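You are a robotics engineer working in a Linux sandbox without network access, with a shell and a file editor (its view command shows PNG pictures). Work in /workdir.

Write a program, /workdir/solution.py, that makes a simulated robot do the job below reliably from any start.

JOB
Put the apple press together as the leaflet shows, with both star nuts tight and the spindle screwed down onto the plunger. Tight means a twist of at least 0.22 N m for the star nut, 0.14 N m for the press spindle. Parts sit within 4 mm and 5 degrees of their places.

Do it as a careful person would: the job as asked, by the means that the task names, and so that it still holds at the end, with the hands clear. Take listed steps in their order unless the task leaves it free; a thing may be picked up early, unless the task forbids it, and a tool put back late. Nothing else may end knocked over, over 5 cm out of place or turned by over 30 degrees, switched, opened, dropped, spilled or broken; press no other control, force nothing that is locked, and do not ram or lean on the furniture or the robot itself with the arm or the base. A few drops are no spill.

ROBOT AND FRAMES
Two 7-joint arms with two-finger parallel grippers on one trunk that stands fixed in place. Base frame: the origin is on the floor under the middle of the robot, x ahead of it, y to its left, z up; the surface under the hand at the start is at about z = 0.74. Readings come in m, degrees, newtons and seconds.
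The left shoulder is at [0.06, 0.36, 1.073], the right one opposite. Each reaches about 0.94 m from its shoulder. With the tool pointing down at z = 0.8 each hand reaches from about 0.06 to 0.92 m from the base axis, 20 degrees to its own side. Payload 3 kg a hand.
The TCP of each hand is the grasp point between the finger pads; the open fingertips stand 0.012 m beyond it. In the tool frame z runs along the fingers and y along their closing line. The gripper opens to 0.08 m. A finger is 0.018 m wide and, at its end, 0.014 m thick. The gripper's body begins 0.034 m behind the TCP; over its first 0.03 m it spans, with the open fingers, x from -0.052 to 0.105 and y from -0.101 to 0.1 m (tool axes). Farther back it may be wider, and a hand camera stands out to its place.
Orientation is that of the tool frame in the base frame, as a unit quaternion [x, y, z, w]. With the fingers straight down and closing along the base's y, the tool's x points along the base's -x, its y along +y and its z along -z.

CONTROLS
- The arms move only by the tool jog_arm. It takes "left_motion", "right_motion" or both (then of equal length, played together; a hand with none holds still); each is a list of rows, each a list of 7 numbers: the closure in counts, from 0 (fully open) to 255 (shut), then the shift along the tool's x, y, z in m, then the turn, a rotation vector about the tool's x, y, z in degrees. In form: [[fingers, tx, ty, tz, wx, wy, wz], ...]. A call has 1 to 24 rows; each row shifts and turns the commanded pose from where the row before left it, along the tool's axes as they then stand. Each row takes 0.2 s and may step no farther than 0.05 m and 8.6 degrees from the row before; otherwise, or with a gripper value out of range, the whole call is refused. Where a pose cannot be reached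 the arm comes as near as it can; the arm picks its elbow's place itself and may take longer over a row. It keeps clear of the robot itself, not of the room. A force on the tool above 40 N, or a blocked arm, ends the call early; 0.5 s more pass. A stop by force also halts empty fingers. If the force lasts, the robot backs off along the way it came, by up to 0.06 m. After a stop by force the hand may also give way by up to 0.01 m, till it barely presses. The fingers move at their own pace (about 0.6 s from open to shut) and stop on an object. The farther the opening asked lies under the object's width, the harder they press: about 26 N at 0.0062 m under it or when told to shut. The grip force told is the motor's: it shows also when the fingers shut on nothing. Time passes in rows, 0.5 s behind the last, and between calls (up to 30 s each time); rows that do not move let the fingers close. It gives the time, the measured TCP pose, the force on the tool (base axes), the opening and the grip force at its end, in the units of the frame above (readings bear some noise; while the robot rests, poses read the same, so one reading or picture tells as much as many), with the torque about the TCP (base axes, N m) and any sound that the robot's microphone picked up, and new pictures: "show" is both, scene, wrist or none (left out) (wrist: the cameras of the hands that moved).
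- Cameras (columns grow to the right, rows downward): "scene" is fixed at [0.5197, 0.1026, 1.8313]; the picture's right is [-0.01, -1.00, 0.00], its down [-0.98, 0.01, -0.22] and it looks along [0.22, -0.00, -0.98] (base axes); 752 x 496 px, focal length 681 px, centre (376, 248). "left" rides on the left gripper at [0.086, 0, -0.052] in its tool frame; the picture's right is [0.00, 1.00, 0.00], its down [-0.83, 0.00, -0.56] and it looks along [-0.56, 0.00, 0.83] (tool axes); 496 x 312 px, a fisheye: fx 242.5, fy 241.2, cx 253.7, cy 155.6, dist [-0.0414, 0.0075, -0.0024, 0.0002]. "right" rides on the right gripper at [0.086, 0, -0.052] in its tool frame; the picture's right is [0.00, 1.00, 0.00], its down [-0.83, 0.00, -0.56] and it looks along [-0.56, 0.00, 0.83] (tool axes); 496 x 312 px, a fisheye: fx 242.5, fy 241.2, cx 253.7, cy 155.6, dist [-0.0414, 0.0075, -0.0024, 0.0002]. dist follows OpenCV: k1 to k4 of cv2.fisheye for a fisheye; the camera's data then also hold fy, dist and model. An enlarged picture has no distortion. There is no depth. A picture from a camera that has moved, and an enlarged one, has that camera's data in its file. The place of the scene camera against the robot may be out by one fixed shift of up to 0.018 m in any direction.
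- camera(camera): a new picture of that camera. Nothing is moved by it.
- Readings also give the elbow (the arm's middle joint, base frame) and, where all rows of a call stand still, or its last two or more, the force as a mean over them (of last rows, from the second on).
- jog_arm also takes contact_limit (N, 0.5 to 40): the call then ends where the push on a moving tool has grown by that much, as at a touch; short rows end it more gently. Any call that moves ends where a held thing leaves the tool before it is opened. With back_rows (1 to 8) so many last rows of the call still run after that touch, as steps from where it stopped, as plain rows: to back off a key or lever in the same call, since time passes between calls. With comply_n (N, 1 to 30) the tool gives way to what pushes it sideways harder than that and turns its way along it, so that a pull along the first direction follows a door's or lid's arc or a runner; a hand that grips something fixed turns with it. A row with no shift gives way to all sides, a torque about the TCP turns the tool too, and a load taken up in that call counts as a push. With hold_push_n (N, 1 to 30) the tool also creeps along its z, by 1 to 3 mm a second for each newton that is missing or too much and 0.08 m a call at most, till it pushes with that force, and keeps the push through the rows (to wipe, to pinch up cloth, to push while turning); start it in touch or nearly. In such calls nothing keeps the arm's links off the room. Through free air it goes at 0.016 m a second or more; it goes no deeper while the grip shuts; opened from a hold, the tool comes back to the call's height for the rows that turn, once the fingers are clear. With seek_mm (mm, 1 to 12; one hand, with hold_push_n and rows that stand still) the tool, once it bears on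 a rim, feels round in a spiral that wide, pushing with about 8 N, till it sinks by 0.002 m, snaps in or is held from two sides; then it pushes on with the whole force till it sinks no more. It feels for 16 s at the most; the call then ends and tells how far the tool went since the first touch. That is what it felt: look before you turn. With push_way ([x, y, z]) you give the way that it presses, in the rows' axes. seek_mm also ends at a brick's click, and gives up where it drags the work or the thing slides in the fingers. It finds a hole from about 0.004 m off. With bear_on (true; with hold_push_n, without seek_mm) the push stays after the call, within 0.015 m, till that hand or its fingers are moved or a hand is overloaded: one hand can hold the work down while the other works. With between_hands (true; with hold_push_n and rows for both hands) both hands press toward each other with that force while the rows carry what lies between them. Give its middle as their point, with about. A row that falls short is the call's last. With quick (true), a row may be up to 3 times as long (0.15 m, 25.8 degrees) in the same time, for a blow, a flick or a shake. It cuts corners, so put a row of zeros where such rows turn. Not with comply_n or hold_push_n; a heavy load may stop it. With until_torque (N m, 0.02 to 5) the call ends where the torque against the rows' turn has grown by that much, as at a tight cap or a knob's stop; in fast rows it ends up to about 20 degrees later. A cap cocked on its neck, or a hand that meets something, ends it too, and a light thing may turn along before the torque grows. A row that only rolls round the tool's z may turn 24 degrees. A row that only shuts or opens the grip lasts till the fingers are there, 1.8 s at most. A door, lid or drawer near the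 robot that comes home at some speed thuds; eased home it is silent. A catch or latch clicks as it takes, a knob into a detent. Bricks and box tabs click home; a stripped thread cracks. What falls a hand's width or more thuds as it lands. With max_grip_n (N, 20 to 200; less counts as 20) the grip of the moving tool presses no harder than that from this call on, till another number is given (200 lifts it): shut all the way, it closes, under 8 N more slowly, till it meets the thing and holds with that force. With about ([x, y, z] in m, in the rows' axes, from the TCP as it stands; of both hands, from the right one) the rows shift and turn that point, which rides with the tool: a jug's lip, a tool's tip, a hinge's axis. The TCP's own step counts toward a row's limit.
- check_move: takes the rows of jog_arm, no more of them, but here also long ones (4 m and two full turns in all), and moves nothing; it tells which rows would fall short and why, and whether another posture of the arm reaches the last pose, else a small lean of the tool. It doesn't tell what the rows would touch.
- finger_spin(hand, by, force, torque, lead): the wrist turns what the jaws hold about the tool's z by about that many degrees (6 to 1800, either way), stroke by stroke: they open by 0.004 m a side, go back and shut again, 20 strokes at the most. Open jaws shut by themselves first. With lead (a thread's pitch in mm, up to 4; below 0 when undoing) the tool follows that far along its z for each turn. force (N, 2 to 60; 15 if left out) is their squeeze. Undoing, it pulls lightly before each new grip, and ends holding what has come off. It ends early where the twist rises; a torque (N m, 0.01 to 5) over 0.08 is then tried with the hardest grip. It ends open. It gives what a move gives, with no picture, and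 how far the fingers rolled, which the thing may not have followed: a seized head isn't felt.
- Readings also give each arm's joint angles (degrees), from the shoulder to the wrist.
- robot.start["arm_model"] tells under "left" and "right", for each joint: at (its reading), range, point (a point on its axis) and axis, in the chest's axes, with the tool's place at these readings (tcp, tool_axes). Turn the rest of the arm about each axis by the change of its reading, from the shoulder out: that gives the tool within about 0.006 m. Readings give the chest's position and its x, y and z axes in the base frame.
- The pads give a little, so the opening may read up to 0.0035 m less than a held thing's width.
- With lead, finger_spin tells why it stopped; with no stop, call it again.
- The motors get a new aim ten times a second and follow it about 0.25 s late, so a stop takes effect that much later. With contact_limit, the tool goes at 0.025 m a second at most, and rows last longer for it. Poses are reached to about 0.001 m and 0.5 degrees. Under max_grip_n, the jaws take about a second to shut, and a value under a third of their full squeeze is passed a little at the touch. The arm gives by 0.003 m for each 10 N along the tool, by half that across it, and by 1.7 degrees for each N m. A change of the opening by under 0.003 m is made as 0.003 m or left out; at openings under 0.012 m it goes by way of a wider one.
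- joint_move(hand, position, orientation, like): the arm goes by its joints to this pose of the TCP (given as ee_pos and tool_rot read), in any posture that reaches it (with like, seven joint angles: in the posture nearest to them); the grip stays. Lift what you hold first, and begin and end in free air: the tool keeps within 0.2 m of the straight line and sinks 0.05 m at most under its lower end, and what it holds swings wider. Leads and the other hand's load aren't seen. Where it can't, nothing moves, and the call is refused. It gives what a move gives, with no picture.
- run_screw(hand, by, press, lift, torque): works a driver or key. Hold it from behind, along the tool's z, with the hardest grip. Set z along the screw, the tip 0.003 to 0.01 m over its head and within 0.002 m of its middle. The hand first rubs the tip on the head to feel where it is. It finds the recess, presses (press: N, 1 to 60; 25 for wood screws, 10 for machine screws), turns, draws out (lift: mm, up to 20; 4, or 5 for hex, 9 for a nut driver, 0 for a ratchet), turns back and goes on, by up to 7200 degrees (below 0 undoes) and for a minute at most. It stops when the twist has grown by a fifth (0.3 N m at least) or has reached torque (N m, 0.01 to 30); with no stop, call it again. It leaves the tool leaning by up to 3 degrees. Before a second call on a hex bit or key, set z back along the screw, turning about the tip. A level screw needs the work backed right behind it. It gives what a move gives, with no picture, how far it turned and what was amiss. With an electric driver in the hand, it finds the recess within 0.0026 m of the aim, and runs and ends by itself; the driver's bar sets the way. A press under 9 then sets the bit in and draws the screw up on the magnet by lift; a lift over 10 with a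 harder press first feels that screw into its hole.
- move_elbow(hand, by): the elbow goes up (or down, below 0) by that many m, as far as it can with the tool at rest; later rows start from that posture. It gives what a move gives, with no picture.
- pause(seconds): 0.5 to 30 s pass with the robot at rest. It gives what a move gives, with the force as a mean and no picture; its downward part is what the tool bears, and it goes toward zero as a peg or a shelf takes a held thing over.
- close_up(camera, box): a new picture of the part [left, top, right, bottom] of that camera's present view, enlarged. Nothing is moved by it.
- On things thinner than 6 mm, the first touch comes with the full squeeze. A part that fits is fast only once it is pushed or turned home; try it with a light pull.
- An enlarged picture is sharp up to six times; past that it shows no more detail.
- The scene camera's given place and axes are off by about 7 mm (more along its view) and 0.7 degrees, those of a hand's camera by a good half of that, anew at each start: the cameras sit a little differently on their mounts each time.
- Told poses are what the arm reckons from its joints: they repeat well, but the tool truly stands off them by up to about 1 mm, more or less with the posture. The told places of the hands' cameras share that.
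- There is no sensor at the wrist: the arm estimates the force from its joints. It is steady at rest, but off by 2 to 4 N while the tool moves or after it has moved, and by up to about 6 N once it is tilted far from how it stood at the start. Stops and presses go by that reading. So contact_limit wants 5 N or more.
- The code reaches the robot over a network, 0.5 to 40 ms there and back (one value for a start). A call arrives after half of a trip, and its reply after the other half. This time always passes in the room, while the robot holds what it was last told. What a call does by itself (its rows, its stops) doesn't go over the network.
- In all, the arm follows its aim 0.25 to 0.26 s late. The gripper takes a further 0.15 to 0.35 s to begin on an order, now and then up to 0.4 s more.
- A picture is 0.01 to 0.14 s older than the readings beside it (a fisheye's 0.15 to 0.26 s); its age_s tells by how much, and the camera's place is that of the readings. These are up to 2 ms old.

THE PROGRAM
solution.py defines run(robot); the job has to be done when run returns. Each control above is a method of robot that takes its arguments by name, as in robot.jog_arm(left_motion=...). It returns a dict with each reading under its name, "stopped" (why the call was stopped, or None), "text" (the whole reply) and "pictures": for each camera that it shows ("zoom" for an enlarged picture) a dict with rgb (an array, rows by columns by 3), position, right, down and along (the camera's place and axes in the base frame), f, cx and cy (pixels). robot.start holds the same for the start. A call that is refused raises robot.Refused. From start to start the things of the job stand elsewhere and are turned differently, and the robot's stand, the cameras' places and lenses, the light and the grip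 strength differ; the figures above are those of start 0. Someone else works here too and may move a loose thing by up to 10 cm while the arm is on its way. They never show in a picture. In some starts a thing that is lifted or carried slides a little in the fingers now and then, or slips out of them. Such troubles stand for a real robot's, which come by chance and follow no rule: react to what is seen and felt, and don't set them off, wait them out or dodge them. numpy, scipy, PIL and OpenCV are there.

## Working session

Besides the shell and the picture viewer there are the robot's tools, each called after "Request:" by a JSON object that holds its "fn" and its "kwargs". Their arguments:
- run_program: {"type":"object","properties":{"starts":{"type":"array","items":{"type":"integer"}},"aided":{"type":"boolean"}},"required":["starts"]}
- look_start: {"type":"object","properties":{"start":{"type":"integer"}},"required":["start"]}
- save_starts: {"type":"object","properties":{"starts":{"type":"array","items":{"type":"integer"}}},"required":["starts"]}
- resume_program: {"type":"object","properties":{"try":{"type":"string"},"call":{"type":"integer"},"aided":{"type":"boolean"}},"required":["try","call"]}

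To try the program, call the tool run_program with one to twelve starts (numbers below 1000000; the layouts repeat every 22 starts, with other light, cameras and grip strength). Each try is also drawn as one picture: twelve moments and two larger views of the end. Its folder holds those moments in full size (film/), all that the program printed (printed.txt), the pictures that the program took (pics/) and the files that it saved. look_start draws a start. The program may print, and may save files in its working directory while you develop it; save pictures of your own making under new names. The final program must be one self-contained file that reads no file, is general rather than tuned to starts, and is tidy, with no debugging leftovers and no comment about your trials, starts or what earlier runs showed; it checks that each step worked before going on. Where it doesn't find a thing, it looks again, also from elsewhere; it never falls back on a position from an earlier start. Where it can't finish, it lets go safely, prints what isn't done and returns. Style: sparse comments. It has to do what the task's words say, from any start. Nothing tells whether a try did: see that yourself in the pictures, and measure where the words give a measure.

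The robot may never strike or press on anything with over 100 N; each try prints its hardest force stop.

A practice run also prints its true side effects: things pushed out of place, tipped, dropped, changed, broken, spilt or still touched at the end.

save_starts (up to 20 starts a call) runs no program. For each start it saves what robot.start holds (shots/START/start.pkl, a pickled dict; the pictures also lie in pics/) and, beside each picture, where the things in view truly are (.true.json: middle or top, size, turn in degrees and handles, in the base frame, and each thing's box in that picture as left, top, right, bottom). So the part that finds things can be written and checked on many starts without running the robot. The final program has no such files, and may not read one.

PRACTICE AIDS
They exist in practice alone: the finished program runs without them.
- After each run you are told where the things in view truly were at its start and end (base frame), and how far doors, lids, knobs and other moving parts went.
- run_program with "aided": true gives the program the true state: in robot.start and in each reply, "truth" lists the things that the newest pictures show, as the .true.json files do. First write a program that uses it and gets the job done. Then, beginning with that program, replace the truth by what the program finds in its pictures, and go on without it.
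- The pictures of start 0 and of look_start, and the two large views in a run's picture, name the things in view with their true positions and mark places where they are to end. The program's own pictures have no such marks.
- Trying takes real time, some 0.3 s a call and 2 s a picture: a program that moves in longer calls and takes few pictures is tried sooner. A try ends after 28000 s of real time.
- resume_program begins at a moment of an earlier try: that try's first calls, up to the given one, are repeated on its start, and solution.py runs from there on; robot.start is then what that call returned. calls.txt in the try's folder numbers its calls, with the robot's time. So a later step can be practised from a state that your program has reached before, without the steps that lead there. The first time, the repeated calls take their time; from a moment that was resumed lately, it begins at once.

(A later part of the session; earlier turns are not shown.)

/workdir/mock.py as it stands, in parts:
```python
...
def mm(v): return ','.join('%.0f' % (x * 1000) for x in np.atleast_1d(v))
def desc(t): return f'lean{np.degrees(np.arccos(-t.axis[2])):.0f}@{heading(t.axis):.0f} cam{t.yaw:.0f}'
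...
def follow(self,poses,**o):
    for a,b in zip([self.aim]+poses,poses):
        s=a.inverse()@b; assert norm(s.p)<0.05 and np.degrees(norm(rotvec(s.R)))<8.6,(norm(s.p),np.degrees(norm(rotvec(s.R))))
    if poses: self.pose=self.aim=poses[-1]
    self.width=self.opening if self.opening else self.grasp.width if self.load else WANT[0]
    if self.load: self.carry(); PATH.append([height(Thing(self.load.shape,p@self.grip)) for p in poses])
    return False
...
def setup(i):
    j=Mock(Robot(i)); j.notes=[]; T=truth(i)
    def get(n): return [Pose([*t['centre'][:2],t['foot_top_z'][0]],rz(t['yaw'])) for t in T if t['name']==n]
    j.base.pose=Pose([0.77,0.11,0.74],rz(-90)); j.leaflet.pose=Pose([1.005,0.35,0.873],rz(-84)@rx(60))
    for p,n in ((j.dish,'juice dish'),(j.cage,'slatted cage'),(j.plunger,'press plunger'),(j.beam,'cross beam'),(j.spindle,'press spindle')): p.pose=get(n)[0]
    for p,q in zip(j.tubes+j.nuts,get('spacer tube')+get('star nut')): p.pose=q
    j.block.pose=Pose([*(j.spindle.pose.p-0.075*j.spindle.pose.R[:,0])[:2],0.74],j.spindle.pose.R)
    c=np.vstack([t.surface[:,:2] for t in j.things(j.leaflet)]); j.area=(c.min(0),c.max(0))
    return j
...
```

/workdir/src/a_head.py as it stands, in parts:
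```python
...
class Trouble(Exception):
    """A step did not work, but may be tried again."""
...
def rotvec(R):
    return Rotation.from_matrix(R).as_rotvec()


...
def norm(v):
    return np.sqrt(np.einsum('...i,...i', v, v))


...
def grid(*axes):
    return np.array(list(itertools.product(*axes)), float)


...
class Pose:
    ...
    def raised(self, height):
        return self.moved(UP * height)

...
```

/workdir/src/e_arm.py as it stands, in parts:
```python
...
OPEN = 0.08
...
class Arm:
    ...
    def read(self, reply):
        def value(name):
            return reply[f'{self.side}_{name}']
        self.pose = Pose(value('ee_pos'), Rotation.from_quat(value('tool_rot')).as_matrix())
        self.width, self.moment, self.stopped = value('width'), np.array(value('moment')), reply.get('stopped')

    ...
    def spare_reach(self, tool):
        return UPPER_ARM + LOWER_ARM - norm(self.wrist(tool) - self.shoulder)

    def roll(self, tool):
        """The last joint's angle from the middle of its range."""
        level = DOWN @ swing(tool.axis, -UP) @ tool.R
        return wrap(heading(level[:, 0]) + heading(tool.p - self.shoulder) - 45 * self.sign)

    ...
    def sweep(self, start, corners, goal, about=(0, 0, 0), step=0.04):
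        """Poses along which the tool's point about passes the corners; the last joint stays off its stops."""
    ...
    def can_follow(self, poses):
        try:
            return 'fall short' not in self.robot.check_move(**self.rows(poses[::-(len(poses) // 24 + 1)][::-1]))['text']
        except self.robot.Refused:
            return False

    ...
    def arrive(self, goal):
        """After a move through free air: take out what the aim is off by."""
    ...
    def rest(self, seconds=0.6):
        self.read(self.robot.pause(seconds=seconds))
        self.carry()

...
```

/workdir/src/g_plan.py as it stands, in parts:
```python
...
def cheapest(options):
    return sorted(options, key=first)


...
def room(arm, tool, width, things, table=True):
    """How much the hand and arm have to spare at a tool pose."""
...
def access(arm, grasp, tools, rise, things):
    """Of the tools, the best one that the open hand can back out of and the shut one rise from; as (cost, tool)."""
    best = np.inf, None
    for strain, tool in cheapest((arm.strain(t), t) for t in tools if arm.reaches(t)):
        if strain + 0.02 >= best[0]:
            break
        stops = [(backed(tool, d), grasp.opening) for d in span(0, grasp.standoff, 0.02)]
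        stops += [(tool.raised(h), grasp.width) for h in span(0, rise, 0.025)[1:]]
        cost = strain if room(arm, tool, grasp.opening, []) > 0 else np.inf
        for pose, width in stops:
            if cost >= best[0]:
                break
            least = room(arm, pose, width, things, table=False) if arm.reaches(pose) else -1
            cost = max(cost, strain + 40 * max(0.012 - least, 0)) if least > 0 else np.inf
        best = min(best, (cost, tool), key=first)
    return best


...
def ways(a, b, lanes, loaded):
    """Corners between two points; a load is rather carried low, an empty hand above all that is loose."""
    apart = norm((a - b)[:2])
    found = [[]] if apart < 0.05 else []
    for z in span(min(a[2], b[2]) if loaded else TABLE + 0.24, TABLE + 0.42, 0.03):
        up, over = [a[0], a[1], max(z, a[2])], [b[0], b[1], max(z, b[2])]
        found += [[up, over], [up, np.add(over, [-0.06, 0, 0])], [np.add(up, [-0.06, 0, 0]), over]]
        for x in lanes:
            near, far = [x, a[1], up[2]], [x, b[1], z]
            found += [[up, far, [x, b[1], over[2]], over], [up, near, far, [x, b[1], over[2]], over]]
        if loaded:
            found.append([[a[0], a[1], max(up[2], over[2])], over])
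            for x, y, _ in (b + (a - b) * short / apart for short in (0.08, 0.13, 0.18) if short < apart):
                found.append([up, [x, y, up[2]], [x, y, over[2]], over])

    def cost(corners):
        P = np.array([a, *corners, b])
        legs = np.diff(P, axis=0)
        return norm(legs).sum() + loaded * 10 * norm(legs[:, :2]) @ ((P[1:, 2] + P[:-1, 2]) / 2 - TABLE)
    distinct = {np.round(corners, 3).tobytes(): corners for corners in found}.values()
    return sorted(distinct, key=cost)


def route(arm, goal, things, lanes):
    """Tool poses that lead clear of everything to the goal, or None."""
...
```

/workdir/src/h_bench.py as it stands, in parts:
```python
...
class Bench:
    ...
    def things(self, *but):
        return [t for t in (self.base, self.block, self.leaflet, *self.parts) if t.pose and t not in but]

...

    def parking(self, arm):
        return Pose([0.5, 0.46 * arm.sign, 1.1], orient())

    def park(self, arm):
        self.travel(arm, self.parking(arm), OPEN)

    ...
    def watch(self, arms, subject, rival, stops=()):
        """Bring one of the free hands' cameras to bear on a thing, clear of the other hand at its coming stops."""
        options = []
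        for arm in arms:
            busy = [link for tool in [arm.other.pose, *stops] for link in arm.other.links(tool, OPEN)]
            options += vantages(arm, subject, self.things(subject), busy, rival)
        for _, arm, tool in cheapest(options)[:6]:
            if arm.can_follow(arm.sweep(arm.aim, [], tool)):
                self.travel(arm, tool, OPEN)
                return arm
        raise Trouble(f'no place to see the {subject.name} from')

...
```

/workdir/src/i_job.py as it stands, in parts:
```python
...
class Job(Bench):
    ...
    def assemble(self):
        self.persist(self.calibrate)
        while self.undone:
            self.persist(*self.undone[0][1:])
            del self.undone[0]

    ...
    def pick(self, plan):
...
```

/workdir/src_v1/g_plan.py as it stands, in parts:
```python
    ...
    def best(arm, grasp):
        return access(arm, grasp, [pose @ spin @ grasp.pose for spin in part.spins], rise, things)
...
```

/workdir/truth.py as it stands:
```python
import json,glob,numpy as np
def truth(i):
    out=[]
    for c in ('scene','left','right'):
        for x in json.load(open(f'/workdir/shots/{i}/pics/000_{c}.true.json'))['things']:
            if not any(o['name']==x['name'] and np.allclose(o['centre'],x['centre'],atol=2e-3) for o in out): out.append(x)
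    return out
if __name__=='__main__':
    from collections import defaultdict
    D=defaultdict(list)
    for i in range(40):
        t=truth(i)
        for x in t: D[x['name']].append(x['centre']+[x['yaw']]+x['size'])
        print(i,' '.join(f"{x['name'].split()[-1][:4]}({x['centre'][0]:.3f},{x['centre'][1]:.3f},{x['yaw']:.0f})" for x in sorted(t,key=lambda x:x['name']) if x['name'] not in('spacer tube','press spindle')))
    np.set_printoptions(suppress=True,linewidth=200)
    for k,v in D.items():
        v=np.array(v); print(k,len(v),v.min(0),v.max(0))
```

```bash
        held = before.local(arm.pose.p)
        others = self.things(part)
        options = dict(marks=marks, screens=[t for t in others if t not in marks], drift=0.0008 * bool(marks))

        def rated(pose):
            trial = Thing(part.shape, pose)
            quality = fit(views, trial, [0.002] * 3 + [0.03] * 3, reaches=CLOSE_REACHES, **options)
            slide = trial.pose.at(held) - arm.pose.p
            return quality - 6 * norm(np.r_[slide[:2], max(slide[2], 0)]), trial.pose

        quality, pose = rated(before)
        if quality < SURE:
            seeds = [before.turned(turn(np.radians(a) * arm.pose.R[:, 1]), arm.pose.p) for a in span(-60, 60, 6)]
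            shifts = grid(span(-0.036, 0.036, 0.003), [0], span(-0.036, 0.036, 0.003)) @ arm.pose.R.T
            shifts = shifts[(shifts[:, 2] < 0.005) & (norm(shifts[:, :2]) < 0.012)]
            slid = max((rated(p) for _, p in scan(views, part.shape, seeds, shifts, 0.002, others)[:6]), key=first, default=(0,))
            quality, pose = slid if slid[0] > quality + 0.04 else (quality, pose)
        if quality < 0.22:
            raise Trouble(f'the {part.name} cannot be made out in the hand')
        part.pose, arm.grip = pose, arm.pose.inverse() @ pose
        return norm(pose.at(held) - arm.pose.p)
EOF
cat > src/i_job.py <<'EOF'


# ---------------------------------------------------------------- the job

ATTEMPTS = 8
# Where a part is tried when it does not go in, in units of its play.
OFFSETS = [(0, 0), (0, 0)] + [(r * np.cos(a), r * np.sin(a)) for r in (1, 2) for a in np.radians([0, 180, 60, 240, 120, 300])]
# A part that is set down at this lean tips onto its side.
TIPPING = 107


def offset(part, seat):
    """How far a part is beside and above a seat, and how far it leans."""
    pose = max((part.pose @ end for end in part.ends), key=lambda p: p.axis[2])
    return norm((pose.p - seat.p)[:2]), pose.p[2] - seat.p[2], pose.lean


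def sits(part, seat):
    beside, above, lean = offset(part, seat)
    twist = abs(wrap(part.pose.yaw - seat.yaw, 180)) if part.shape is BEAM else 0
    travel = part.thread.travel if part.thread else 0
    return beside < 0.0032 and -0.0025 - travel < above < 0.0025 and max(lean, twist) < 4.5


def squared(part, pose, seat):
    """The seat, turned about its axis as little as the part allows from the given pose."""
    R = swing(pose.axis, seat.axis) @ pose.R
    if part.shape is BEAM:
        R = turn(seat.axis * np.radians(wrap(seat.yaw - heading(R[:, 0]), 180))) @ R
    return Pose(seat.p, R)


class Job(Bench):
    def __init__(self, robot):
        super().__init__(robot)
        base = self.base
        self.undone = [
            ('dish on the base', self.install, [self.dish], base, [0, 0, PLATE]),
            ('cage in the dish', self.install, [self.cage], base, [0, 0, PLATE + 0.004]),
            ('plunger in the cage', self.install, [self.plunger], self.cage, [0, 0, 0.005]),
            *[('spacer tube on its rod', self.install, self.tubes, base, [x, 0, PLATE]) for x in ENDS],
            ('cross beam on the tubes', self.install, [self.beam], base, [0, 0, 0.15]),
            *[('star nut tight', self.fasten, self.nuts, base, [x, 0, 0.181]) for x in ENDS],
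            ('spindle screwed down', self.fasten, [self.spindle], self.beam, [0, 0, 0.004])]

    def assemble(self):
        self.persist(self.calibrate)
        while self.undone:
            self.persist(*self.undone[0][1:])
            del self.undone[0]

    def persist(self, action, *details):
        for _ in range(ATTEMPTS):
            try:
                return action(*details)
            except (Trouble, self.robot.Refused) as trouble:
                print('trouble:', trouble)
                self.recover()
        raise GiveUp('too many attempts failed')

    # Choosing.

    def workable(self, plans):
        for plan in cheapest(plans)[:6]:
            arm = plan.arm
            if arm.can_follow(arm.sweep(arm.aim, [], plan.pick)) and arm.can_follow(arm.sweep(arm.aim, [], plan.place)):
                return plan
        return None

    def spots(self, part, near, lean):
        """Free resting poses on the part of the table where the kit was laid out, nearest first."""
        low, high = self.area
        places = sorted(grid(span(low[0], high[0], 0.04), span(low[1], high[1], 0.04), [TABLE]), key=lambda p: norm(p - near))
        yaws = range(0, 360, 30) if lean % 180 or part.shape is BEAM else [0]
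        bodies = (Thing(part.shape, resting(part.shape, rz(yaw) @ ry(lean)).moved(place)) for place in places for yaw in yaws)
        free = (b.pose for b in bodies if (b.surface[:, :2] > low).all() and spare(b, self.things(part)) > 0.025)
        return itertools.islice(free, 120)

    def choose(self, parts, seat):
        """A plan to the seat; else to a spot from which there is one; else to any spot, more upright if possible."""
        options = []
        for part in parts:
            others = self.things(part)
            # A tube may slide the last bit down its rod by itself, where the hand cannot follow.
            targets = [Site(part, seat.raised(short), others, part.entry + HOVER - short, 30 * short)
                       for short in ((0, 0.012, 0.024) if part.shape is TUBE else (0,))]
            ends = [part.pose @ end for end in part.ends]
            options += [(Site(part, pose, others), targets) for pose in ends if pose.lean < 120 or len(ends) == 1]
        plan = self.workable([p for source, targets in options for t in targets for p in transfers(self.arms, source, t)])
        for onward, (source, targets) in itertools.product((True, False), options):
            part, midway = source.part, (source.pose.p + seat.p) / 2 - [0.1, 0, 0]
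            leans = [lean for lean in (*part.leans[:2], TIPPING)[:3 - onward] if lean < source.pose.lean + 10]
            for spot in (spot for lean in leans for spot in self.spots(part, midway, lean)):
                if plan:
                    return plan
                between = Site(part, spot, source.things)
                plans = transfers(self.arms, source, between)
                if plans and (not onward or transfers(self.arms, between, targets[0])):
                    plan = self.workable(plans)
        if not plan:
            for part in parts:
                part.lose()
            raise Trouble(f'no way to bring the {parts[0].name} to its place')
        return plan

    # Handling.

    def spot_check(self, arm, part):
        """See from the hand whether a part is where it was; returns how far it is off."""
        before = part.middle
        trial = Thing(part.shape, part.pose)
        if rate([arm.look(part.surface, 0.04)], trial, part.slack(), self.things(part), reaches=CLOSE_REACHES) < FAINT:
            part.lose()
            raise Trouble(f'the {part.name} is not where it was')
        part.pose = trial.pose
        return norm(part.middle - before)

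    def come_to(self, arm, part, grasp, tool):
        """Bring the open fingers about a part."""
        aimed_at = part.pose.local(tool.p)
        self.travel(arm, backed(tool, grasp.standoff), grasp.opening)
        for step, limit, leeway in ((0.008, 8, 0.012), (0.002, 6, 0.006)):
            if self.spot_check(arm, part) > leeway:
                raise Trouble(f'the {part.name} has moved')
            goal = Pose(part.pose.at(aimed_at), tool.R)
            if step > 0.005:
                arm.move(backed(goal, grasp.standoff))
            if norm(goal.p - arm.aim.p) > 0.001 and arm.feel(goal, step, limit) and norm(goal.p - arm.pose.p) > 0.003:
                part.lose()
                raise Trouble(f'the fingers met something at the {part.name}')

    def pick(self, plan):
        arm, part, grasp = plan.arm, plan.source.part, plan.grasp
        part.pose = min((part.pose @ end for end in part.ends), key=lambda pose: norm(pose.p - plan.source.pose.p))
        if norm(arm.other.pose.p - plan.pick.p) < 0.4:
            self.park(arm.other)
        self.come_to(arm, part, grasp, plan.pick)
        arm.set_opening(0)
        if abs(arm.width - grasp.width) > min(0.005, 0.6 * grasp.width):
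            arm.set_opening(grasp.opening)
            part.lose()
            raise Trouble(f'the {part.name} was not gripped')
        arm.load, arm.grasp, arm.grip = part, grasp, arm.pose.inverse() @ part.pose
        clear = height(part) + plan.source.rise
        for _ in range(3):
            if arm.move(arm.aim.raised(clear - height(part)), 0.008):
                self.let_go(arm)
                raise Trouble(f'the {part.name} does not come free')
            slid = self.measure(arm, [arm.look(part.surface)])
            pads = part.pose.local(arm.pose.at([[0, side * (arm.width / 2 - 0.002), 0] for side in (-1, 1)]))
            if slid > 0.006 and part.shape.distance(pads).max() > 0.002:
                self.let_go(arm)
                raise Trouble(f'the {part.name} has slid to the fingertips')
            if height(part) > clear - 0.006:
                break

    def lower(self, arm, goal, start, beyond=0.004):
        """Lower the load from start above the goal till it bears on something."""
        for stop, step in ((start - 0.012, 0.002), (0.008, 0.005), (-beyond, 0.002)):
            if -beyond <= stop < arm.aim.p[2] - goal.p[2] and arm.feel(goal.raised(stop), step):
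                break

    def release(self, arm):
        arm.load = None
        arm.set_opening(arm.grasp.opening)
        if arm.move(backed(arm.aim, arm.grasp.standoff), 0.01):
            raise Trouble('the open hand is caught')

    def put_down(self, arm, tool):
        part = arm.load
        tool = tool.raised(-height(Thing(part.shape, tool @ arm.grip)))
        self.travel(arm, tool.raised(0.035))
        self.lower(arm, tool, 0.035, 0.008)
        part.pose, part.quality = part.pose.raised(-height(part)), 0.0
        self.release(arm)
        if part.pose.lean > 3:
            part.lose()

    def views_of(self, part, arms):
        views = [arm.look(part.surface) for arm in arms]
        if part.shape in (TUBE, BEAM):
            mouths = [[x, 0, 0] for x in ENDS] if part.shape is BEAM else [[0, 0, 0]]
            views += [arms[-1].look(part.pose.at(mouth), 0.05) for mouth in mouths]
        return views

    def insert(self, plan, support):
        """Line the held part up with its seat, lower it in and let go."""
        arm, part, target = plan.arm, plan.arm.load, plan.target.pose
        hover = plan.target.rise
        brink = hover - HOVER + 0.005

        def lined_up():
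            return squared(part, plan.place @ arm.grip, target) @ arm.grip.inverse()

        self.travel(arm, lined_up().raised(hover))
        stops = [lined_up().raised(h) for h in span(0, hover, 0.04)] + [backed(lined_up(), arm.grasp.standoff)]
        self.watch([arm.other], part, (arm.pose @ CAMERA).p, stops)
        for x, y in OFFSETS:
            self.measure(arm, self.views_of(part, (arm, arm.other)), [support])
            goal = lined_up().moved(part.play * np.array([x, y, 0]))
            if not all(arm.spare_reach(tool) > 0 and room(arm, tool, arm.width, self.things(part)) > -0.004
                       for tool in (goal.raised(h) for h in span(0, brink, 0.025))):
                raise Trouble(f'the {part.name} sits too far askew in the hand')
            arm.settle(goal.raised(brink), arm.grip.p)
            self.lower(arm, goal, brink, 0.004 * (target.p[2] == part.seat.p[2]))
            if offset(part, target)[1] < 0.0016:
                break
            arm.move(goal.raised(hover), 0.006)
        else:
            raise Trouble(f'the {part.name} does not go in')
        part.pose = squared(part, part.pose, part.seat)
        self.release(arm)
        self.inspect(part, support, self.views_of(part, (arm, arm.other)))

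    def inspect(self, part, support, views):
        trial = Thing(part.shape, part.pose)
        quality = fit(views, trial, [0.002] * 3 + [0.02] * 3, [support], self.things(part, support), CLOSE_REACHES, 0.0008)
        part.pose = trial.pose
        if quality < FAINT or not sits(part, part.seat):
            part.lose()
            raise Trouble(f'the {part.name} is not seen to sit right')

    def install(self, parts, support, place):
        """Bring one of the parts to its seat; returns that part."""
        seat = support.pose @ Pose(place)
        loose = [part for part in parts if not part.seated]
        for part in loose:
            part.seat = seat
        for _ in range(6):
            if not any(part.pose and sits(part, seat) for part in loose):
                self.survey(loose)
            for part in loose:
                if part.pose and sits(part, seat):
                    pose = max((part.pose @ end for end in part.ends), key=lambda p: p.axis[2])
                    part.pose = squared(part, pose, Pose([*pose.p[:2], pose.p[2] if part.thread else seat.p[2]], seat.R))
                    part.seated = True
                    return part
            plan = self.choose([part for part in loose if part.pose], seat)
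            self.pick(plan)
            if norm((plan.target.pose.p - seat.p)[:2]) < 0.001:
                self.insert(plan, support)
            else:
                self.put_down(plan.arm, plan.place)
        raise Trouble(f'the {parts[0].name} has not reached its place')

    def fasten(self, parts, support, place):
        """Set a threaded part in its place, unless it is there already, and screw it tight."""
        seat = support.pose @ Pose(place)
        started = [part for part in parts if part.seated and sits(part, seat)]
        part = started[0] if started else self.install(parts, support, place)
        grasp, (travel, pitch, torque) = part.grasps[0], part.thread
        site = Site(part, part.pose, self.things(part), 0)
        (_, tool), arm = min(((site.access(arm, grasp), arm) for arm in self.arms), key=lambda option: option[0][0])
        if not tool:
            raise GiveUp(f'neither hand can turn the {part.name}')
        self.park(arm.other)
        self.come_to(arm, part, grasp, tool)
        for call in range(8):
            arm.read(self.robot.finger_spin(hand=arm.side, by=720, force=20, torque=torque, lead=pitch))
            arm.aim, arm.shift, arm.opening = arm.pose, None, grasp.opening
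            stopped = arm.stopped
            view = self.follow_thread(arm, part, support)
            arm.move(Pose(part.pose.at(grasp.pose.p) - view.shift, swing(arm.aim.axis, -UP) @ arm.aim.R), 0.005)
            depth = seat.p[2] - part.pose.p[2]
            if stopped and depth > travel - 0.0015 and self.wrench(arm, grasp, torque):
                arm.move(backed(arm.aim, grasp.standoff), 0.01)
                return
            if call and depth < 0.002:
                part.lose()
                raise Trouble(f'the {part.name} does not take its thread')
        raise Trouble(f'the {part.name} does not come tight')

    def follow_thread(self, arm, part, support):
        """See how far down its thread a part has come."""
        view = arm.look(part.surface, 0.04)
        screens = self.things(part, support)
        seeds = [Pose(part.seat.p, rz(yaw)) for yaw in range(0, 72, 6)]
        rated = [(0.0, None)]
        for _, pose in scan([view], part.shape, seeds, grid([0], [0], span(-0.015, 0.004, 0.001)), 0.001, self.things(part))[:3]:
            trial = Thing(part.shape, pose)
            slack = [0.0005, 0.0005, 0.003, 0.01, 0.01, 0.1]
            rated.append((fit([view], trial, slack, [support], screens, CLOSE_REACHES, 0.0008), trial.pose))
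        quality, pose = max(rated, key=first)
        if quality < FAINT:
            part.lose()
            raise Trouble(f'the {part.name} is not seen on its thread')
        part.pose = Pose([*part.seat.p[:2], pose.p[2]], rz(pose.yaw))
        return view

    def wrench(self, arm, grasp, torque):
        """Twist on in small steps with the hardest grip; returns whether the part held against the torque."""
        idle = arm.moment[2]
        arm.set_opening(0)
        for _ in range(24):
            arm.follow([arm.aim @ Pose(R=rz(0.5))])
            held = arm.moment[2] - idle > torque
            if held:
                break
        arm.set_opening(grasp.opening)
        return held

    # Getting out of trouble.

    def set_aside(self, arm):
        """Put the held part on a free spot, however it sits in the hand."""
        part = arm.load
        others = self.things(part)
        self.measure(arm, [arm.look(part.surface)])
        for lean in part.leans:
            for spot in self.spots(part, part.middle, lean):
                poses = [squared(part, part.pose, spot)] + [spot @ spin for spin in part.spins]
                tool = access(arm, arm.grasp, [pose @ arm.grip.inverse() for pose in poses], 0.03, others)[1]
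                if tool:
                    return self.put_down(arm, tool)
        raise Trouble(f'no place to put the {part.name}')

    def let_go(self, arm):
        """Lower the load where it is till it bears, and open."""
        part = arm.load
        arm.feel(arm.aim.raised(-height(part) - 0.005), 0.004)
        part.lose()
        self.release(arm)

    def recover(self):
        """Empty the hands and draw them back."""
        for arm, remedy in itertools.product(self.arms, (self.set_aside, self.let_go)):
            try:
                if arm.load:
                    remedy(arm)
            except (Trouble, self.robot.Refused) as trouble:
                print('trouble:', trouble)
        for arm in self.arms:
            if not arm.load and (room(arm, arm.pose, OPEN, self.things()) < 0.02 or arm.pose.p[2] < TABLE + 0.24):
                if arm.opening < 0.02:
                    arm.set_opening(min(arm.width + 0.024, OPEN))
                arm.feel(backed(arm.aim, 0.05), 0.005, 10)


def run(robot):
    job = Job(robot)
    try:
        job.assemble()
    except GiveUp as reason:
        print(f'stopped, as {reason}; not done: ' + ', '.join(step[0] for step in job.undone))
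        job.recover()
    for arm in job.arms:
        try:
            job.park(arm)
        except Trouble as trouble:
            print('trouble:', trouble)
EOF
python3 - <<'EOF'
s=open('/workdir/mock.py').read()
a=s.index('class Mock(Job)'); b=s.index('def setup')
s=s[:a]+'''class Mock(Job):
    verbose=False
    def calibrate(s): pass
    def survey(s,needed):
        s.take_stations(STATIONS[0])
        for p in needed:
            if not p.pose:
                lean=min(p.leans,key=lambda l:abs(l-p.last.lean)); m=p.last.at(p.shape.middle)
                p.pose=resting(p.shape,rz(heading(p.last.axis))@ry(lean)).moved([*m[:2],TABLE])
    def spot_check(s,*a): return 0
    def measure(s,*a): return 0
    def pick(s,plan): WANT[0]=plan.grasp.width; super().pick(plan)
    def lower(s,arm,goal,*a): arm.move(goal)
    def inspect(s,*a): pass
    def choose(s,parts,seat):
        t=time.time(); p=super().choose(parts,seat); part=p.source.part; g=p.target.pose
        s.notes.append(f'{part.name[-5:]}:{p.arm.side[0]}{part.grasps.index(p.grasp)} {p.cost:.1f}'+(('+'+mm(g.p[2]-seat.p[2]))*bool(g.p[2]>seat.p[2]) if norm((g.p-seat.p)[:2])<1e-3 else ' RELAY'+mm(g.p[:2])+' lean%.0f'%g.lean))
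        if s.verbose: print(s.notes[-1],'pick',desc(p.pick),'place',desc(p.place),'%.1fs'%(time.time()-t))
        return p
    def watch(s,*a):
        t=time.time(); arm=super().watch(*a)
        if s.verbose: print('    watch',arm.side,mm(arm.pose.p),desc(arm.pose),'%.1fs'%(time.time()-t))
    def travel(s,arm,goal,*a):
        t=time.time(); super().travel(arm,goal,*a)
        if s.verbose and (arm.load or time.time()-t>1): print('    travel',arm.side,'%.1fs'%(time.time()-t),arm.load and mm(PATH[-1][::3]))
    def fasten(s,parts,support,place):
        part=s.install(parts,support,place); g=part.grasps[0]; site=Site(part,part.pose,s.things(part),0)
        (c,tool),arm=min(((site.access(arm,g),arm) for arm in s.arms),key=lambda i:i[0][0]); assert tool
        s.park(arm.other); s.come_to(arm,part,g,tool); arm.move(backed(tool,g.standoff)); part.pose=part.pose.raised(-part.thread.travel)
    def persist(s,action,*d): action(*d)
'''+s[b:]
open('/workdir/mock.py','w').write(s)
EOF
export OMP_NUM_THREADS=1; python3 mock.py 0
```

```text
 dish:l0 0.1 pick lean20@-4 cam86 place lean20@0 cam90 0.6s
    travel left 0.2s 44,59,59,59,59,59,59,59
    watch right 776,18,955 lean12@93 cam-87 0.4s
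cage:l0 0.0 pick lean0@0 cam135 place lean0@0 cam120 0.1s
    travel left 0.7s 49,88,88,88,88,88,88,88,88,88,88,88,88,71
    watch right 779,-43,917 lean42@93 cam-87 0.5s
unger:l0 0.3 pick lean0@0 cam134 place lean0@0 cam120 0.4s
    travel left 0.4s 54,127,200,225,225,225,225,225,202,134
    watch right 679,-14,1012 lean42@53 cam-127 0.5s
 tube:r6 1.6+24 pick lean55@6 cam-174 place lean55@30 cam-150 1.9s
    travel right 0.1s 95,107,124,142,159,177,194,212
0 7s  dish:l0 0.1 | cage:l0 0.0 | unger:l0 0.3 |  tube:r6 1.6+24 | TROUBLE no free way for the left hand
```

```bash
cd /workdir; python3 - <<'EOF'
p='src/h_bench.py'; s=open(p).read()
a=s.index('    def travel('); b=s.index('    def parking(')
s=s[:a]+'''    def way_to(self, arm, goal):
        lanes = [self.base.pose.p[0] - d for d in (0.125, 0.175)] if self.base.pose else []
        return route(arm, goal, self.things(arm.load), lanes)

    def travel(self, arm, goal, opening=None, poses=None):
        arm.opening = arm.opening if opening is None else opening
        if norm(arm.aim.p - goal.p) < 0.001 and norm(rotvec(arm.aim.R.T @ goal.R)) < 0.01:
            return
        poses = poses or self.way_to(arm, goal)
        if not poses and not arm.other.load and norm(arm.other.aim.p - self.parking(arm.other).p) > 0.01:
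            self.park(arm.other)
            poses = self.way_to(arm, goal)
        if not poses:
            raise Trouble(f'no free way for the {arm.side} hand')
        if arm.follow(poses):
            arm.other.rest()
            raise Trouble(f'the {arm.side} hand was stopped on its way')
        arm.arrive(goal)

'''+s[b:]
s=s.replace('''        for _, arm, tool in cheapest(options)[:6]:
            if arm.can_follow(arm.sweep(arm.aim, [], tool)):
                self.travel(arm, tool, OPEN)
                return arm
''','''        for _, arm, tool in cheapest(options)[:12]:
            arm.opening = OPEN
            poses = arm.can_follow(arm.sweep(arm.aim, [], tool)) and self.way_to(arm, tool)
            if poses:
                self.travel(arm, tool, poses=poses)
                return arm
''')
open(p,'w').write(s)
EOF
export OMP_NUM_THREADS=1; python3 mock.py 0; (python3 mock.py 1 2 3 4 5 6 7 8 9 10 > m1.txt 2>&1 &  python3 mock.py 11 12 13 14 15 16 17 18 19 20 21 > m2.txt 2>&1; wait); cat m1.txt m2.txt
```

```text
 dish:l0 0.1 pick lean20@-4 cam86 place lean20@0 cam90 0.5s
    travel left 0.2s 44,59,59,59,59,59,59,59
Traceback (most recent call last):
  File "/workdir/mock.py", line 61, in <module>
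    try: j.assemble()
         ~~~~~~~~~~^^
  File "/workdir/src/i_job.py", line 49, in assemble
    self.persist(*self.undone[0][1:])
    ~~~~~~~~~~~~^^^^^^^^^^^^^^^^^^^^^
  File "/workdir/mock.py", line 48, in persist
    def persist(s,action,*d): action(*d)
                              ~~~~~~^^^^
  File "/workdir/src/i_job.py", line 241, in install
    self.insert(plan, support)
    ~~~~~~~~~~~^^^^^^^^^^^^^^^
  File "/workdir/src/i_job.py", line 197, in insert
    self.watch([arm.other], part, (arm.pose @ CAMERA).p, stops)
    ~~~~~~~~~~^^^^^^^^^^^^^^^^^^^^^^^^^^^^^^^^^^^^^^^^^^^^^^^^^
  File "/workdir/mock.py", line 39, in watch
    t=time.time(); arm=super().watch(*a)
                       ~~~~~~~~~~~~~^^^^
  File "/workdir/src/h_bench.py", line 91, in watch
    self.travel(arm, tool, poses=poses)
    ~~~~~~~~~~~^^^^^^^^^^^^^^^^^^^^^^^^
TypeError: Mock.travel() got an unexpected keyword argument 'poses'
Traceback (most recent call last):
  File "/workdir/mock.py", line 61, in <module>
    try: j.assemble()
         ~~~~~~~~~~^^
  File "/workdir/src/i_job.py", line 49, in assemble
    self.persist(*self.undone[0][1:])
    ~~~~~~~~~~~~^^^^^^^^^^^^^^^^^^^^^
  File "/workdir/mock.py", line 48, in persist
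    def persist(s,action,*d): action(*d)
                              ~~~~~~^^^^
  File "/workdir/src/i_job.py", line 241, in install
    self.insert(plan, support)
    ~~~~~~~~~~~^^^^^^^^^^^^^^^
  File "/workdir/src/i_job.py", line 197, in insert
    self.watch([arm.other], part, (arm.pose @ CAMERA).p, stops)
    ~~~~~~~~~~^^^^^^^^^^^^^^^^^^^^^^^^^^^^^^^^^^^^^^^^^^^^^^^^^
  File "/workdir/mock.py", line 39, in watch
    t=time.time(); arm=super().watch(*a)
                       ~~~~~~~~~~~~~^^^^
  File "/workdir/src/h_bench.py", line 91, in watch
    self.travel(arm, tool, poses=poses)
    ~~~~~~~~~~~^^^^^^^^^^^^^^^^^^^^^^^^
TypeError: Mock.travel() got an unexpected keyword argument 'poses'Traceback (most recent call last):
  File "/workdir/mock.py", line 61, in <module>
    try: j.assemble()
         ~~~~~~~~~~^^
  File "/workdir/src/i_job.py", line 49, in assemble
    self.persist(*self.undone[0][1:])
    ~~~~~~~~~~~~^^^^^^^^^^^^^^^^^^^^^
  File "/workdir/mock.py", line 48, in persist
    def persist(s,action,*d): action(*d)
                              ~~~~~~^^^^
  File "/workdir/src/i_job.py", line 241, in install
    self.insert(plan, support)
    ~~~~~~~~~~~^^^^^^^^^^^^^^^
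  File "/workdir/src/i_job.py", line 197, in insert
    self.watch([arm.other], part, (arm.pose @ CAMERA).p, stops)
    ~~~~~~~~~~^^^^^^^^^^^^^^^^^^^^^^^^^^^^^^^^^^^^^^^^^^^^^^^^^
  File "/workdir/mock.py", line 39, in watch
    t=time.time(); arm=super().watch(*a)
                       ~~~~~~~~~~~~~^^^^
  File "/workdir/src/h_bench.py", line 91, in watch
    self.travel(arm, tool, poses=poses)
    ~~~~~~~~~~~^^^^^^^^^^^^^^^^^^^^^^^^
TypeError: Mock.travel() got an unexpected keyword argument 'poses'
```

```bash
cd /workdir; sed -i 's/def travel(s,arm,goal,\*a):/def travel(s,arm,goal,*a,**k):/; s/super().travel(arm,goal,\*a)/super().travel(arm,goal,*a,**k)/; s/rz(-90)); j.leaflet/rz(90)); j.leaflet/' mock.py; export OMP_NUM_THREADS=1; python3 mock.py 0 2>&1 | tail -32; (python3 mock.py 1 2 3 4 5 6 7 8 9 10 > m1.txt 2>&1 &  python3 mock.py 11 12 13 14 15 16 17 18 19 20 21 > m2.txt 2>&1; wait); cat m1.txt m2.txt | tail -24
```

```text
 dish:l0 0.1 pick lean20@-4 cam86 place lean20@-0 cam90 0.4s
    travel left 0.2s 44,59,59,59,59,59,59,59
    watch right 776,18,955 lean12@93 cam-87 0.4s
cage:l0 0.0 pick lean0@0 cam135 place lean0@0 cam120 0.1s
    travel left 0.7s 49,88,88,88,88,88,88,88,88,88,88,88,88,71
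    watch right 779,-43,917 lean42@93 cam-87 0.4s
unger:l0 0.3 pick lean0@0 cam134 place lean0@0 cam120 0.3s
    travel left 0.4s 54,127,200,225,225,225,225,225,202,134
    watch right 679,-14,1012 lean42@53 cam-127 0.4s
 tube:r2 0.4 pick lean68@6 cam-174 place lean68@30 cam-150 3.2s
    travel right 0.1s 95,95,95,95,142,212,212,212
    watch left 733,92,1166 lean12@-66 cam114 0.5s
 tube:r6 1.6+24 pick lean55@21 cam-159 place lean55@30 cam-150 0.8s
    travel right 0.1s 95,109,129,150,171,191,212
    watch left 729,336,1134 lean28@-72 cam108 1.1s
 beam:l0 0.1 pick lean0@0 cam78 place lean0@0 cam90 0.1s
    travel left 2.0s 52,120,187,232,232,232,232,232,232,232
    watch right 585,-12,1065 lean42@33 cam-147 0.4s
r nut:r2 0.2 pick lean15@25 cam-155 place lean15@45 cam-135 0.8s
    travel right 0.5s 53,123,147,147,212,212,212
    watch left 762,137,1079 lean28@-86 cam94 0.4s
r nut:l7 1.5 pick lean40@-26 cam-26 place lean40@-0 cam-0 0.4s
    travel left 0.4s 30,30,30,30,30,30,30,30,30,98,167,212,212,212
    watch right 597,73,1061 lean42@39 cam-141 0.2s
indle:r4 0.3 pick lean28@6 cam-174 place lean28@30 cam-150 0.1s
    travel right 0.8s 117,187,233,233,233,233,233,233,233,233,208
    watch left 561,184,1094 lean42@-19 cam161 0.4s
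0 18s  dish:l0 0.1 | cage:l0 0.0 | unger:l0 0.3 |  tube:r2 0.4 |  tube:r6 1.6+24 |  beam:l0 0.1 | r nut:r2 0.2 | r nut:l7 1.5 | indle:r4 0.3
1 13s  dish:l0 0.1 | cage:l0 0.0 | unger:l0 0.3 |  tube:r2 0.5 |  tube:r6 1.6+24 |  beam:l1 0.0 | r nut:r2 0.2 | r nut:r7 1.6 | indle:r4 0.3
2 15s  dish:l0 0.1 | cage:l0 0.0 | unger:l0 0.3 |  tube:r2 0.4 |  tube:r6 1.6+24 |  beam:l0 0.1 | r nut:r2 0.2 | r nut:r7 1.6 | indle:r4 0.3
3 21s  dish:l0 0.1 | cage:l0 0.0 | unger:l0 0.3 |  tube:r2 0.4 |  tube:l2 1.0 |  beam:l0 0.2 | r nut:r2 0.2 | r nut:l2 0.3 | indle:r4 0.4
4 16s  dish:l0 0.1 | cage:l0 0.0 | unger:l0 0.3 |  tube:r2 0.6 |  tube:l14 1.3 |  beam:l0 0.0 | r nut:r2 0.2 | r nut:l1 0.3 | TROUBLE no free way for the left hand
5 17s  dish:l0 0.1 | cage:l0 0.0 | unger:l0 0.4 |  tube:r4 0.7 |  tube:l8 1.6+24 |  beam:l1 0.0 | r nut:r2 0.2 | r nut:l4 0.5 | indle:r4 0.4
6 17s  dish:l0 0.1 | cage:l0 0.0 | unger:l0 0.3 |  tube:r2 0.5 |  tube:r6 1.6+24 |  beam:l1 0.0 | r nut:r2 0.2 | r nut:r7 2.1 | indle:r4 0.3
7 17s  dish:l0 0.1 | cage:l0 0.0 | unger:l0 0.3 |  tube:r2 0.6 |  tube:r6 1.6+24 |  beam:l0 0.0 | r nut:r2 0.3 | r nut:l2 0.4 | indle:r4 0.3
8 19s  dish:l0 0.1 | cage:l0 0.0 | unger:l0 0.3 |  tube:r2 0.5 |  tube:l2 0.6 |  beam:l2 1.4 | r nut:r2 0.2 | r nut:l2 0.5 | indle:r4 0.4
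9 17s  dish:l0 0.1 | cage:l0 0.0 | unger:l0 0.3 |  tube:r2 0.6 |  tube:r6 1.7+24 |  beam:l0 0.0 | r nut:r2 0.2 | r nut:l1 0.1 | indle:r4 0.4
10 23s  dish:l0 0.1 | cage:l0 0.0 | unger:l0 0.3 |  tube:r2 0.9 |  tube:l2 1.4 |  beam:l2 1.2 | r nut:r2 0.2 | r nut:l2 0.3 | indle:r4 0.4
11 17s  dish:l0 0.1 | cage:l0 0.0 | unger:l0 0.3 |  tube:r2 0.5 |  tube:l2 1.6 |  beam:l1 0.0 | r nut:r2 0.2 | r nut:l4 0.7 | indle:r4 0.4
12 21s  dish:l0 0.1 | cage:l0 0.0 | unger:l0 0.3 |  tube:r2 0.5 |  tube:l2 0.6 |  beam:l0 0.0 | r nut:r2 0.3 | r nut:l0 0.4 | indle:r4 0.4
13 19s  dish:l0 0.1 | cage:l0 0.0 | unger:l0 0.3 |  tube:r2 0.8 |  tube:l2 0.8 |  beam:l1 0.0 | r nut:l0 0.2 | r nut:r7 1.6 | indle:r4 0.4
14 20s  dish:l0 0.1 | cage:l0 0.0 | unger:l0 0.3 |  tube:r2 0.4 |  tube:l6 1.0 |  beam:l0 0.0 | r nut:r2 0.2 | r nut:l1 0.5 | indle:r4 0.3
15 16s  dish:l0 0.1 | cage:l0 0.0 | unger:l0 0.3 |  tube:r2 0.4 |  tube:r6 1.6+24 |  beam:l2 0.9 | r nut:r2 0.2 | r nut:l2 0.3 | indle:r4 0.3
16 23s  dish:l0 0.1 | cage:l0 0.0 | unger:l0 0.3 |  tube:r2 0.5 |  tube:l2 0.8 |  beam:l1 0.0 | r nut:r2 0.5 | r nut:r2 0.6 RELAY625,93 lean0 | r nut:l1 0.1 | indle:r4 0.4
17 19s  dish:l0 0.1 | cage:l0 0.0 | unger:l0 0.4 |  tube:r2 0.8 |  tube:r6 1.7+24 |  beam:l0 0.0 | r nut:r2 0.3 | r nut:l2 0.3 | indle:r4 0.4
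18 19s  dish:l0 0.1 | cage:l0 0.0 | unger:l1 0.3 |  tube:r2 0.4 |  tube:l2 1.1 |  beam:l0 0.0 | r nut:r2 0.2 | r nut:l2 0.3 | indle:r4 0.4
19 17s  dish:l0 0.1 | cage:l0 0.0 | unger:l0 0.3 |  tube:r2 0.5 |  tube:r6 1.6+24 |  beam:l0 0.0 | r nut:r2 0.2 | r nut:l4 0.7 | indle:r4 0.3
20 20s  dish:l0 0.1 | cage:l0 0.0 | unger:l0 0.3 |  tube:r2 0.5 |  tube:l6 1.2 |  beam:l0 0.1 | r nut:r2 0.2 | r nut:l2 0.5 | indle:r4 0.4
21 21s  dish:l0 0.1 | cage:l0 0.0 | unger:l0 0.3 |  tube:r2 0.8 |  tube:l2 0.7 |  beam:l0 0.3 | r nut:r2 0.3 | r nut:l2 0.3 | indle:r4 0.4
```

```bash
cd /workdir; sed -i 's/return norm(legs).sum() + loaded \* 10 \* norm(legs\[:, :2\]) @ ((P\[1:, 2\] + P\[:-1, 2\]) \/ 2 - TABLE)/return norm(legs) @ (1 + 10 * loaded * ((P[1:, 2] + P[:-1, 2]) \/ 2 - TABLE))/' src/g_plan.py; grep -n "loaded \*" src/g_plan.py; grep -n "10 \* loaded" src/g_plan.py; export OMP_NUM_THREADS=1; python3 mock.py 4 2>&1 | tail -32; cat > t11.py <<'EOF'
from mock import *
import traceback
j=setup(4)
try: j.assemble()
except Trouble:
    tb=sys.exc_info()[2]
    while tb:
        f=tb.tb_frame; print(f.f_code.co_name, tb.tb_lineno)
        if 'goal' in f.f_locals: goal=f.f_locals['goal']; arm=f.f_locals['arm']
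        tb=tb.tb_next
    print(mm(arm.aim.p),desc(arm.aim),mm(goal.p),desc(goal),arm.spare_reach(arm.aim),arm.spare_reach(goal),arm.roll(arm.aim),arm.roll(goal),arm.load)
    for t in j.things(): print(getattr(t,'name',''),mm(t.pose.p))
EOF
python3 t11.py
```

```text
100:        return norm(legs) @ (1 + 10 * loaded * ((P[1:, 2] + P[:-1, 2]) / 2 - TABLE))
100:        return norm(legs) @ (1 + 10 * loaded * ((P[1:, 2] + P[:-1, 2]) / 2 - TABLE))
 dish:l0 0.1 pick lean20@3 cam93 place lean20@-0 cam90 0.2s
    travel left 0.2s 44,59,59,59,59,59,59,59
    watch right 776,18,955 lean12@94 cam-86 0.3s
cage:l0 0.0 pick lean0@0 cam149 place lean0@0 cam120 0.1s
    travel left 0.4s 49,88,88,88,88,88,88,88,88,88,88,88,54
    watch right 778,-19,952 lean28@94 cam-86 0.5s
unger:l0 0.3 pick lean0@0 cam121 place lean0@0 cam120 0.3s
    travel left 0.5s 52,116,181,225,225,225,225,179
    watch right 679,-14,1012 lean42@54 cam-126 0.5s
 tube:r2 0.6 pick lean68@6 cam-174 place lean68@15 cam-165 3.9s
    travel right 0.1s 114,152,182,212
    watch left 762,137,1134 lean28@-86 cam94 0.4s
 tube:l14 1.3 pick lean60@-39 cam141 place lean60@-15 cam165 1.1s
    travel left 0.6s 119,191,239,238,238,238,238,238,238,239,212
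    watch right 740,62,1100 lean42@79 cam-101 0.2s
 beam:l0 0.0 pick lean0@0 cam103 place lean0@0 cam90 0.1s
    travel left 0.2s 49,88,122,156,189,212,212
    watch right 585,-12,1065 lean42@34 cam-146 0.3s
r nut:r2 0.2 pick lean15@17 cam-163 place lean15@45 cam-135 1.7s
    travel right 0.2s 30,63,113,162,212,212
    watch left 762,137,1079 lean28@-86 cam94 0.4s
r nut:l1 0.3 pick lean0@0 cam24 place lean0@0 cam105 1.1s
4 16s  dish:l0 0.1 | cage:l0 0.0 | unger:l0 0.3 |  tube:r2 0.6 |  tube:l14 1.3 |  beam:l0 0.0 | r nut:r2 0.2 | r nut:l1 0.3 | TROUBLE no free way for the left hand
<module> 4
assemble 49
persist 48
fasten 45
install 239
pick 30
pick 137
come_to 121
travel 42
travel 64
580,360,1140 lean0@0 cam180 699,-71,790 lean0@0 cam24 0.20805622297025927 0.03245857022198695 -45.01102265848522 76.98619600042412 None
base 770,110,740
peg block 821,-182,740
 1005,350,873
cross beam 770,110,890
juice dish 770,110,757
cage 770,110,761
spindle 848,-252,744
plunger 770,110,766
star nut 699,-71,740
star nut 770,8,912
spacer tube 770,8,757
spacer tube 770,212,757
```

```bash
cd /workdir; python3 - <<'EOF'
p='src/g_plan.py'; s=open(p).read()
s=s.replace('''        up, over = [a[0], a[1], max(z, a[2])], [b[0], b[1], max(z, b[2])]
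        found += [[up, over], [up, np.add(over, [-0.06, 0, 0])], [np.add(up, [-0.06, 0, 0]), over]]
''','''        up, over = (np.array([x, y, max(z, least)]) for x, y, least in (a, b))
        found.append([up, over])
        for d in grid((-0.06, 0, 0.06), (-0.06, 0, 0.06), [0])[[1, 3, 5, 7]]:
            found += [[up, over + d], [up, over + d, b + d], [up + d, over], [a + d, up + d, over]]
''')
s=s.replace('''            cost = max(cost, strain + 40 * max(0.012 - least, 0)) if least > 0 else np.inf
''','''            cost = max(cost, strain + 40 * max(0.012 - least, 0)) if least > 0 else np.inf
        if cost < best[0] and any(room(arm, tool.raised(h), grasp.opening, things, False) < 0 for h in (0.08, 0.12, 0.16)):
            cost += 0.6
''')
open(p,'w').write(s)
p='src/i_job.py'; s=open(p).read()
s=s.replace('''            self.pick(plan)
            if norm(''','''            plan.grasp.cost += 0.35  # should this fail, another grasp gets its turn
            self.pick(plan)
            if norm(''')
open(p,'w').write(s)
EOF
export OMP_NUM_THREADS=1; python3 mock.py 0 2>&1 | tail -32; (python3 mock.py 1 2 3 4 5 6 7 8 9 10 > m1.txt 2>&1 &  python3 mock.py 11 12 13 14 15 16 17 18 19 20 21 > m2.txt 2>&1; wait); cat m1.txt m2.txt | tail -24
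```

```text
 dish:l0 0.1 pick lean20@-4 cam86 place lean20@-0 cam90 0.5s
    travel left 0.4s 44,59,59,59,59,59,59,59
    watch right 776,18,955 lean12@93 cam-87 0.3s
cage:l0 0.0 pick lean0@0 cam135 place lean0@0 cam120 0.1s
    travel left 0.9s 49,88,88,88,88,88,88,88,88,88,88,88,88,71
    watch right 779,-43,917 lean42@93 cam-87 0.4s
unger:l0 0.3 pick lean0@0 cam134 place lean0@0 cam120 0.3s
    travel left 0.8s 52,116,181,225,225,225,225,157
    watch right 679,-14,1012 lean42@53 cam-127 0.4s
 tube:r2 0.4 pick lean68@6 cam-174 place lean68@30 cam-150 3.2s
    travel right 0.1s 95,118,153,188,212,212
    watch left 733,92,1166 lean12@-66 cam114 0.4s
 tube:r6 1.6+24 pick lean55@21 cam-159 place lean55@30 cam-150 0.8s
    travel right 0.1s 95,95,118,142,165,189,212
    watch left 741,300,1166 lean12@-72 cam108 0.5s
 beam:l0 0.1 pick lean0@0 cam78 place lean0@0 cam90 0.1s
    travel left 2.7s 52,120,187,232,232,232,232,232
    watch right 585,-12,1065 lean42@33 cam-147 0.4s
r nut:r2 0.2 pick lean15@25 cam-155 place lean15@45 cam-135 0.9s
    travel right 0.4s 30,70,131,192,212
    watch left 762,137,1079 lean28@-86 cam94 0.4s
r nut:l7 1.5 pick lean40@-26 cam-26 place lean40@-0 cam-0 0.4s
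    travel left 2.0s None
    travel left 0.9s 30,30,30,30,30,30,30,30,30,98,167,212,212,212
    watch right 597,73,1061 lean42@39 cam-141 0.2s
indle:r4 0.3 pick lean28@6 cam-174 place lean28@30 cam-150 0.1s
    travel right 1.4s 114,173,233,233,233,233,233,233,221
    watch left 561,184,1094 lean42@-19 cam161 0.4s
0 21s  dish:l0 0.1 | cage:l0 0.0 | unger:l0 0.3 |  tube:r2 0.4 |  tube:r6 1.6+24 |  beam:l0 0.1 | r nut:r2 0.2 | r nut:l7 1.5 | indle:r4 0.3
1 17s  dish:l0 0.1 | cage:l0 0.0 | unger:l0 0.3 |  tube:r2 0.5 |  tube:r6 1.6+24 |  beam:l1 0.0 | r nut:r2 0.2 | r nut:r7 1.6 | indle:r4 0.3
2 20s  dish:l0 0.1 | cage:l0 0.0 | unger:l0 0.3 |  tube:r2 0.4 |  tube:r6 1.6+24 |  beam:l0 0.1 | r nut:r2 0.2 | r nut:r7 1.6 | indle:r4 0.3
3 27s  dish:l0 0.1 | cage:l0 0.0 | unger:l0 0.3 |  tube:r2 0.4 |  tube:l2 1.0 |  beam:l0 0.2 | r nut:r2 0.2 | r nut:l2 0.3 | indle:r4 0.4
4 22s  dish:l0 0.1 | cage:l0 0.0 | unger:l0 0.3 |  tube:r2 0.6 |  tube:l14 1.3 |  beam:l0 0.0 | r nut:r2 0.2 | r nut:l1 0.4 | indle:r4 0.4
5 24s  dish:l0 0.1 | cage:l0 0.0 | unger:l0 0.4 |  tube:r4 0.7 |  tube:l8 1.6+24 |  beam:l1 0.0 | r nut:r2 0.2 | r nut:l4 0.5 | indle:r4 0.4
6 22s  dish:l0 0.1 | cage:l0 0.0 | unger:l0 0.3 |  tube:r2 0.5 |  tube:r6 1.6+24 |  beam:l1 0.0 | r nut:r2 0.2 | r nut:r7 2.7 | indle:r4 0.3
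7 22s  dish:l0 0.1 | cage:l0 0.0 | unger:l0 0.3 |  tube:r2 0.6 |  tube:r6 1.6+24 |  beam:l0 0.0 | r nut:r2 0.3 | r nut:l2 0.4 | indle:r4 0.3
8 24s  dish:l0 0.1 | cage:l0 0.0 | unger:l0 0.3 |  tube:r2 0.5 |  tube:l2 0.6 |  beam:l2 1.4 | r nut:r2 0.2 | r nut:l2 0.5 | indle:r4 0.4
9 17s  dish:l0 0.1 | cage:l0 0.0 | unger:l0 0.3 |  tube:r2 0.6 |  tube:r6 1.7+24 |  beam:l0 0.0 | r nut:r2 0.2 | r nut:l1 0.1 | indle:r4 0.4
10 21s  dish:l0 0.1 | cage:l0 0.0 | unger:l0 0.3 |  tube:r2 0.9 |  tube:l2 1.4 |  beam:l2 1.2 | r nut:r2 0.2 | r nut:l2 0.3 | indle:r4 0.4
11 23s  dish:l0 0.1 | cage:l0 0.0 | unger:l0 0.3 |  tube:r2 0.5 |  tube:l2 1.6 |  beam:l1 0.0 | r nut:r2 0.2 | r nut:l4 0.7 | indle:r4 0.4
12 28s  dish:l0 0.1 | cage:l0 0.0 | unger:l0 0.3 |  tube:r2 0.5 |  tube:l2 0.6 |  beam:l0 0.0 | r nut:r2 0.3 | r nut:l0 0.4 | indle:r4 0.4
13 27s  dish:l0 0.1 | cage:l0 0.0 | unger:l0 0.3 |  tube:r2 0.8 |  tube:l2 0.8 |  beam:l1 0.0 | r nut:l0 0.2 | r nut:r7 1.6 | indle:r4 0.4
14 29s  dish:l0 0.1 | cage:l0 0.0 | unger:l0 0.3 |  tube:r2 0.4 |  tube:l6 1.0 |  beam:l0 0.0 | r nut:r2 0.2 | r nut:l1 0.5 | indle:r4 0.3
15 20s  dish:l0 0.1 | cage:l0 0.0 | unger:l0 0.3 |  tube:r2 0.4 |  tube:r6 1.6+24 |  beam:l2 0.9 | r nut:r2 0.2 | r nut:l2 0.3 | indle:r4 0.3
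16 25s  dish:l0 0.1 | cage:l0 0.0 | unger:l0 0.3 |  tube:r2 0.5 |  tube:l2 0.8 |  beam:l1 0.0 | r nut:r2 0.5 | r nut:r4 0.9 RELAY625,93 lean0 | r nut:l1 0.1 | indle:r4 0.4
17 23s  dish:l0 0.1 | cage:l0 0.0 | unger:l0 0.4 |  tube:r2 0.8 |  tube:r6 1.7+24 |  beam:l0 0.0 | r nut:r2 0.3 | r nut:l2 0.3 | indle:r4 0.4
18 19s  dish:l0 0.1 | cage:l0 0.0 | unger:l1 0.3 |  tube:r2 0.4 |  tube:l2 1.1 |  beam:l0 0.0 | r nut:r2 0.2 | r nut:l2 0.3 | indle:r4 0.4
19 16s  dish:l0 0.1 | cage:l0 0.0 | unger:l0 0.3 |  tube:r2 0.5 |  tube:r6 1.6+24 |  beam:l0 0.0 | r nut:r2 0.2 | r nut:l4 0.7 | indle:r4 0.3
20 20s  dish:l0 0.1 | cage:l0 0.0 | unger:l0 0.3 |  tube:r2 0.5 |  tube:l6 1.2 |  beam:l0 0.1 | r nut:r2 0.2 | r nut:l2 0.5 | indle:r4 0.4
21 20s  dish:l0 0.1 | cage:l0 0.0 | unger:l0 0.3 |  tube:r2 0.8 |  tube:l2 0.7 |  beam:l0 0.3 | r nut:r2 0.3 | r nut:l2 0.3 | indle:r4 0.4
```

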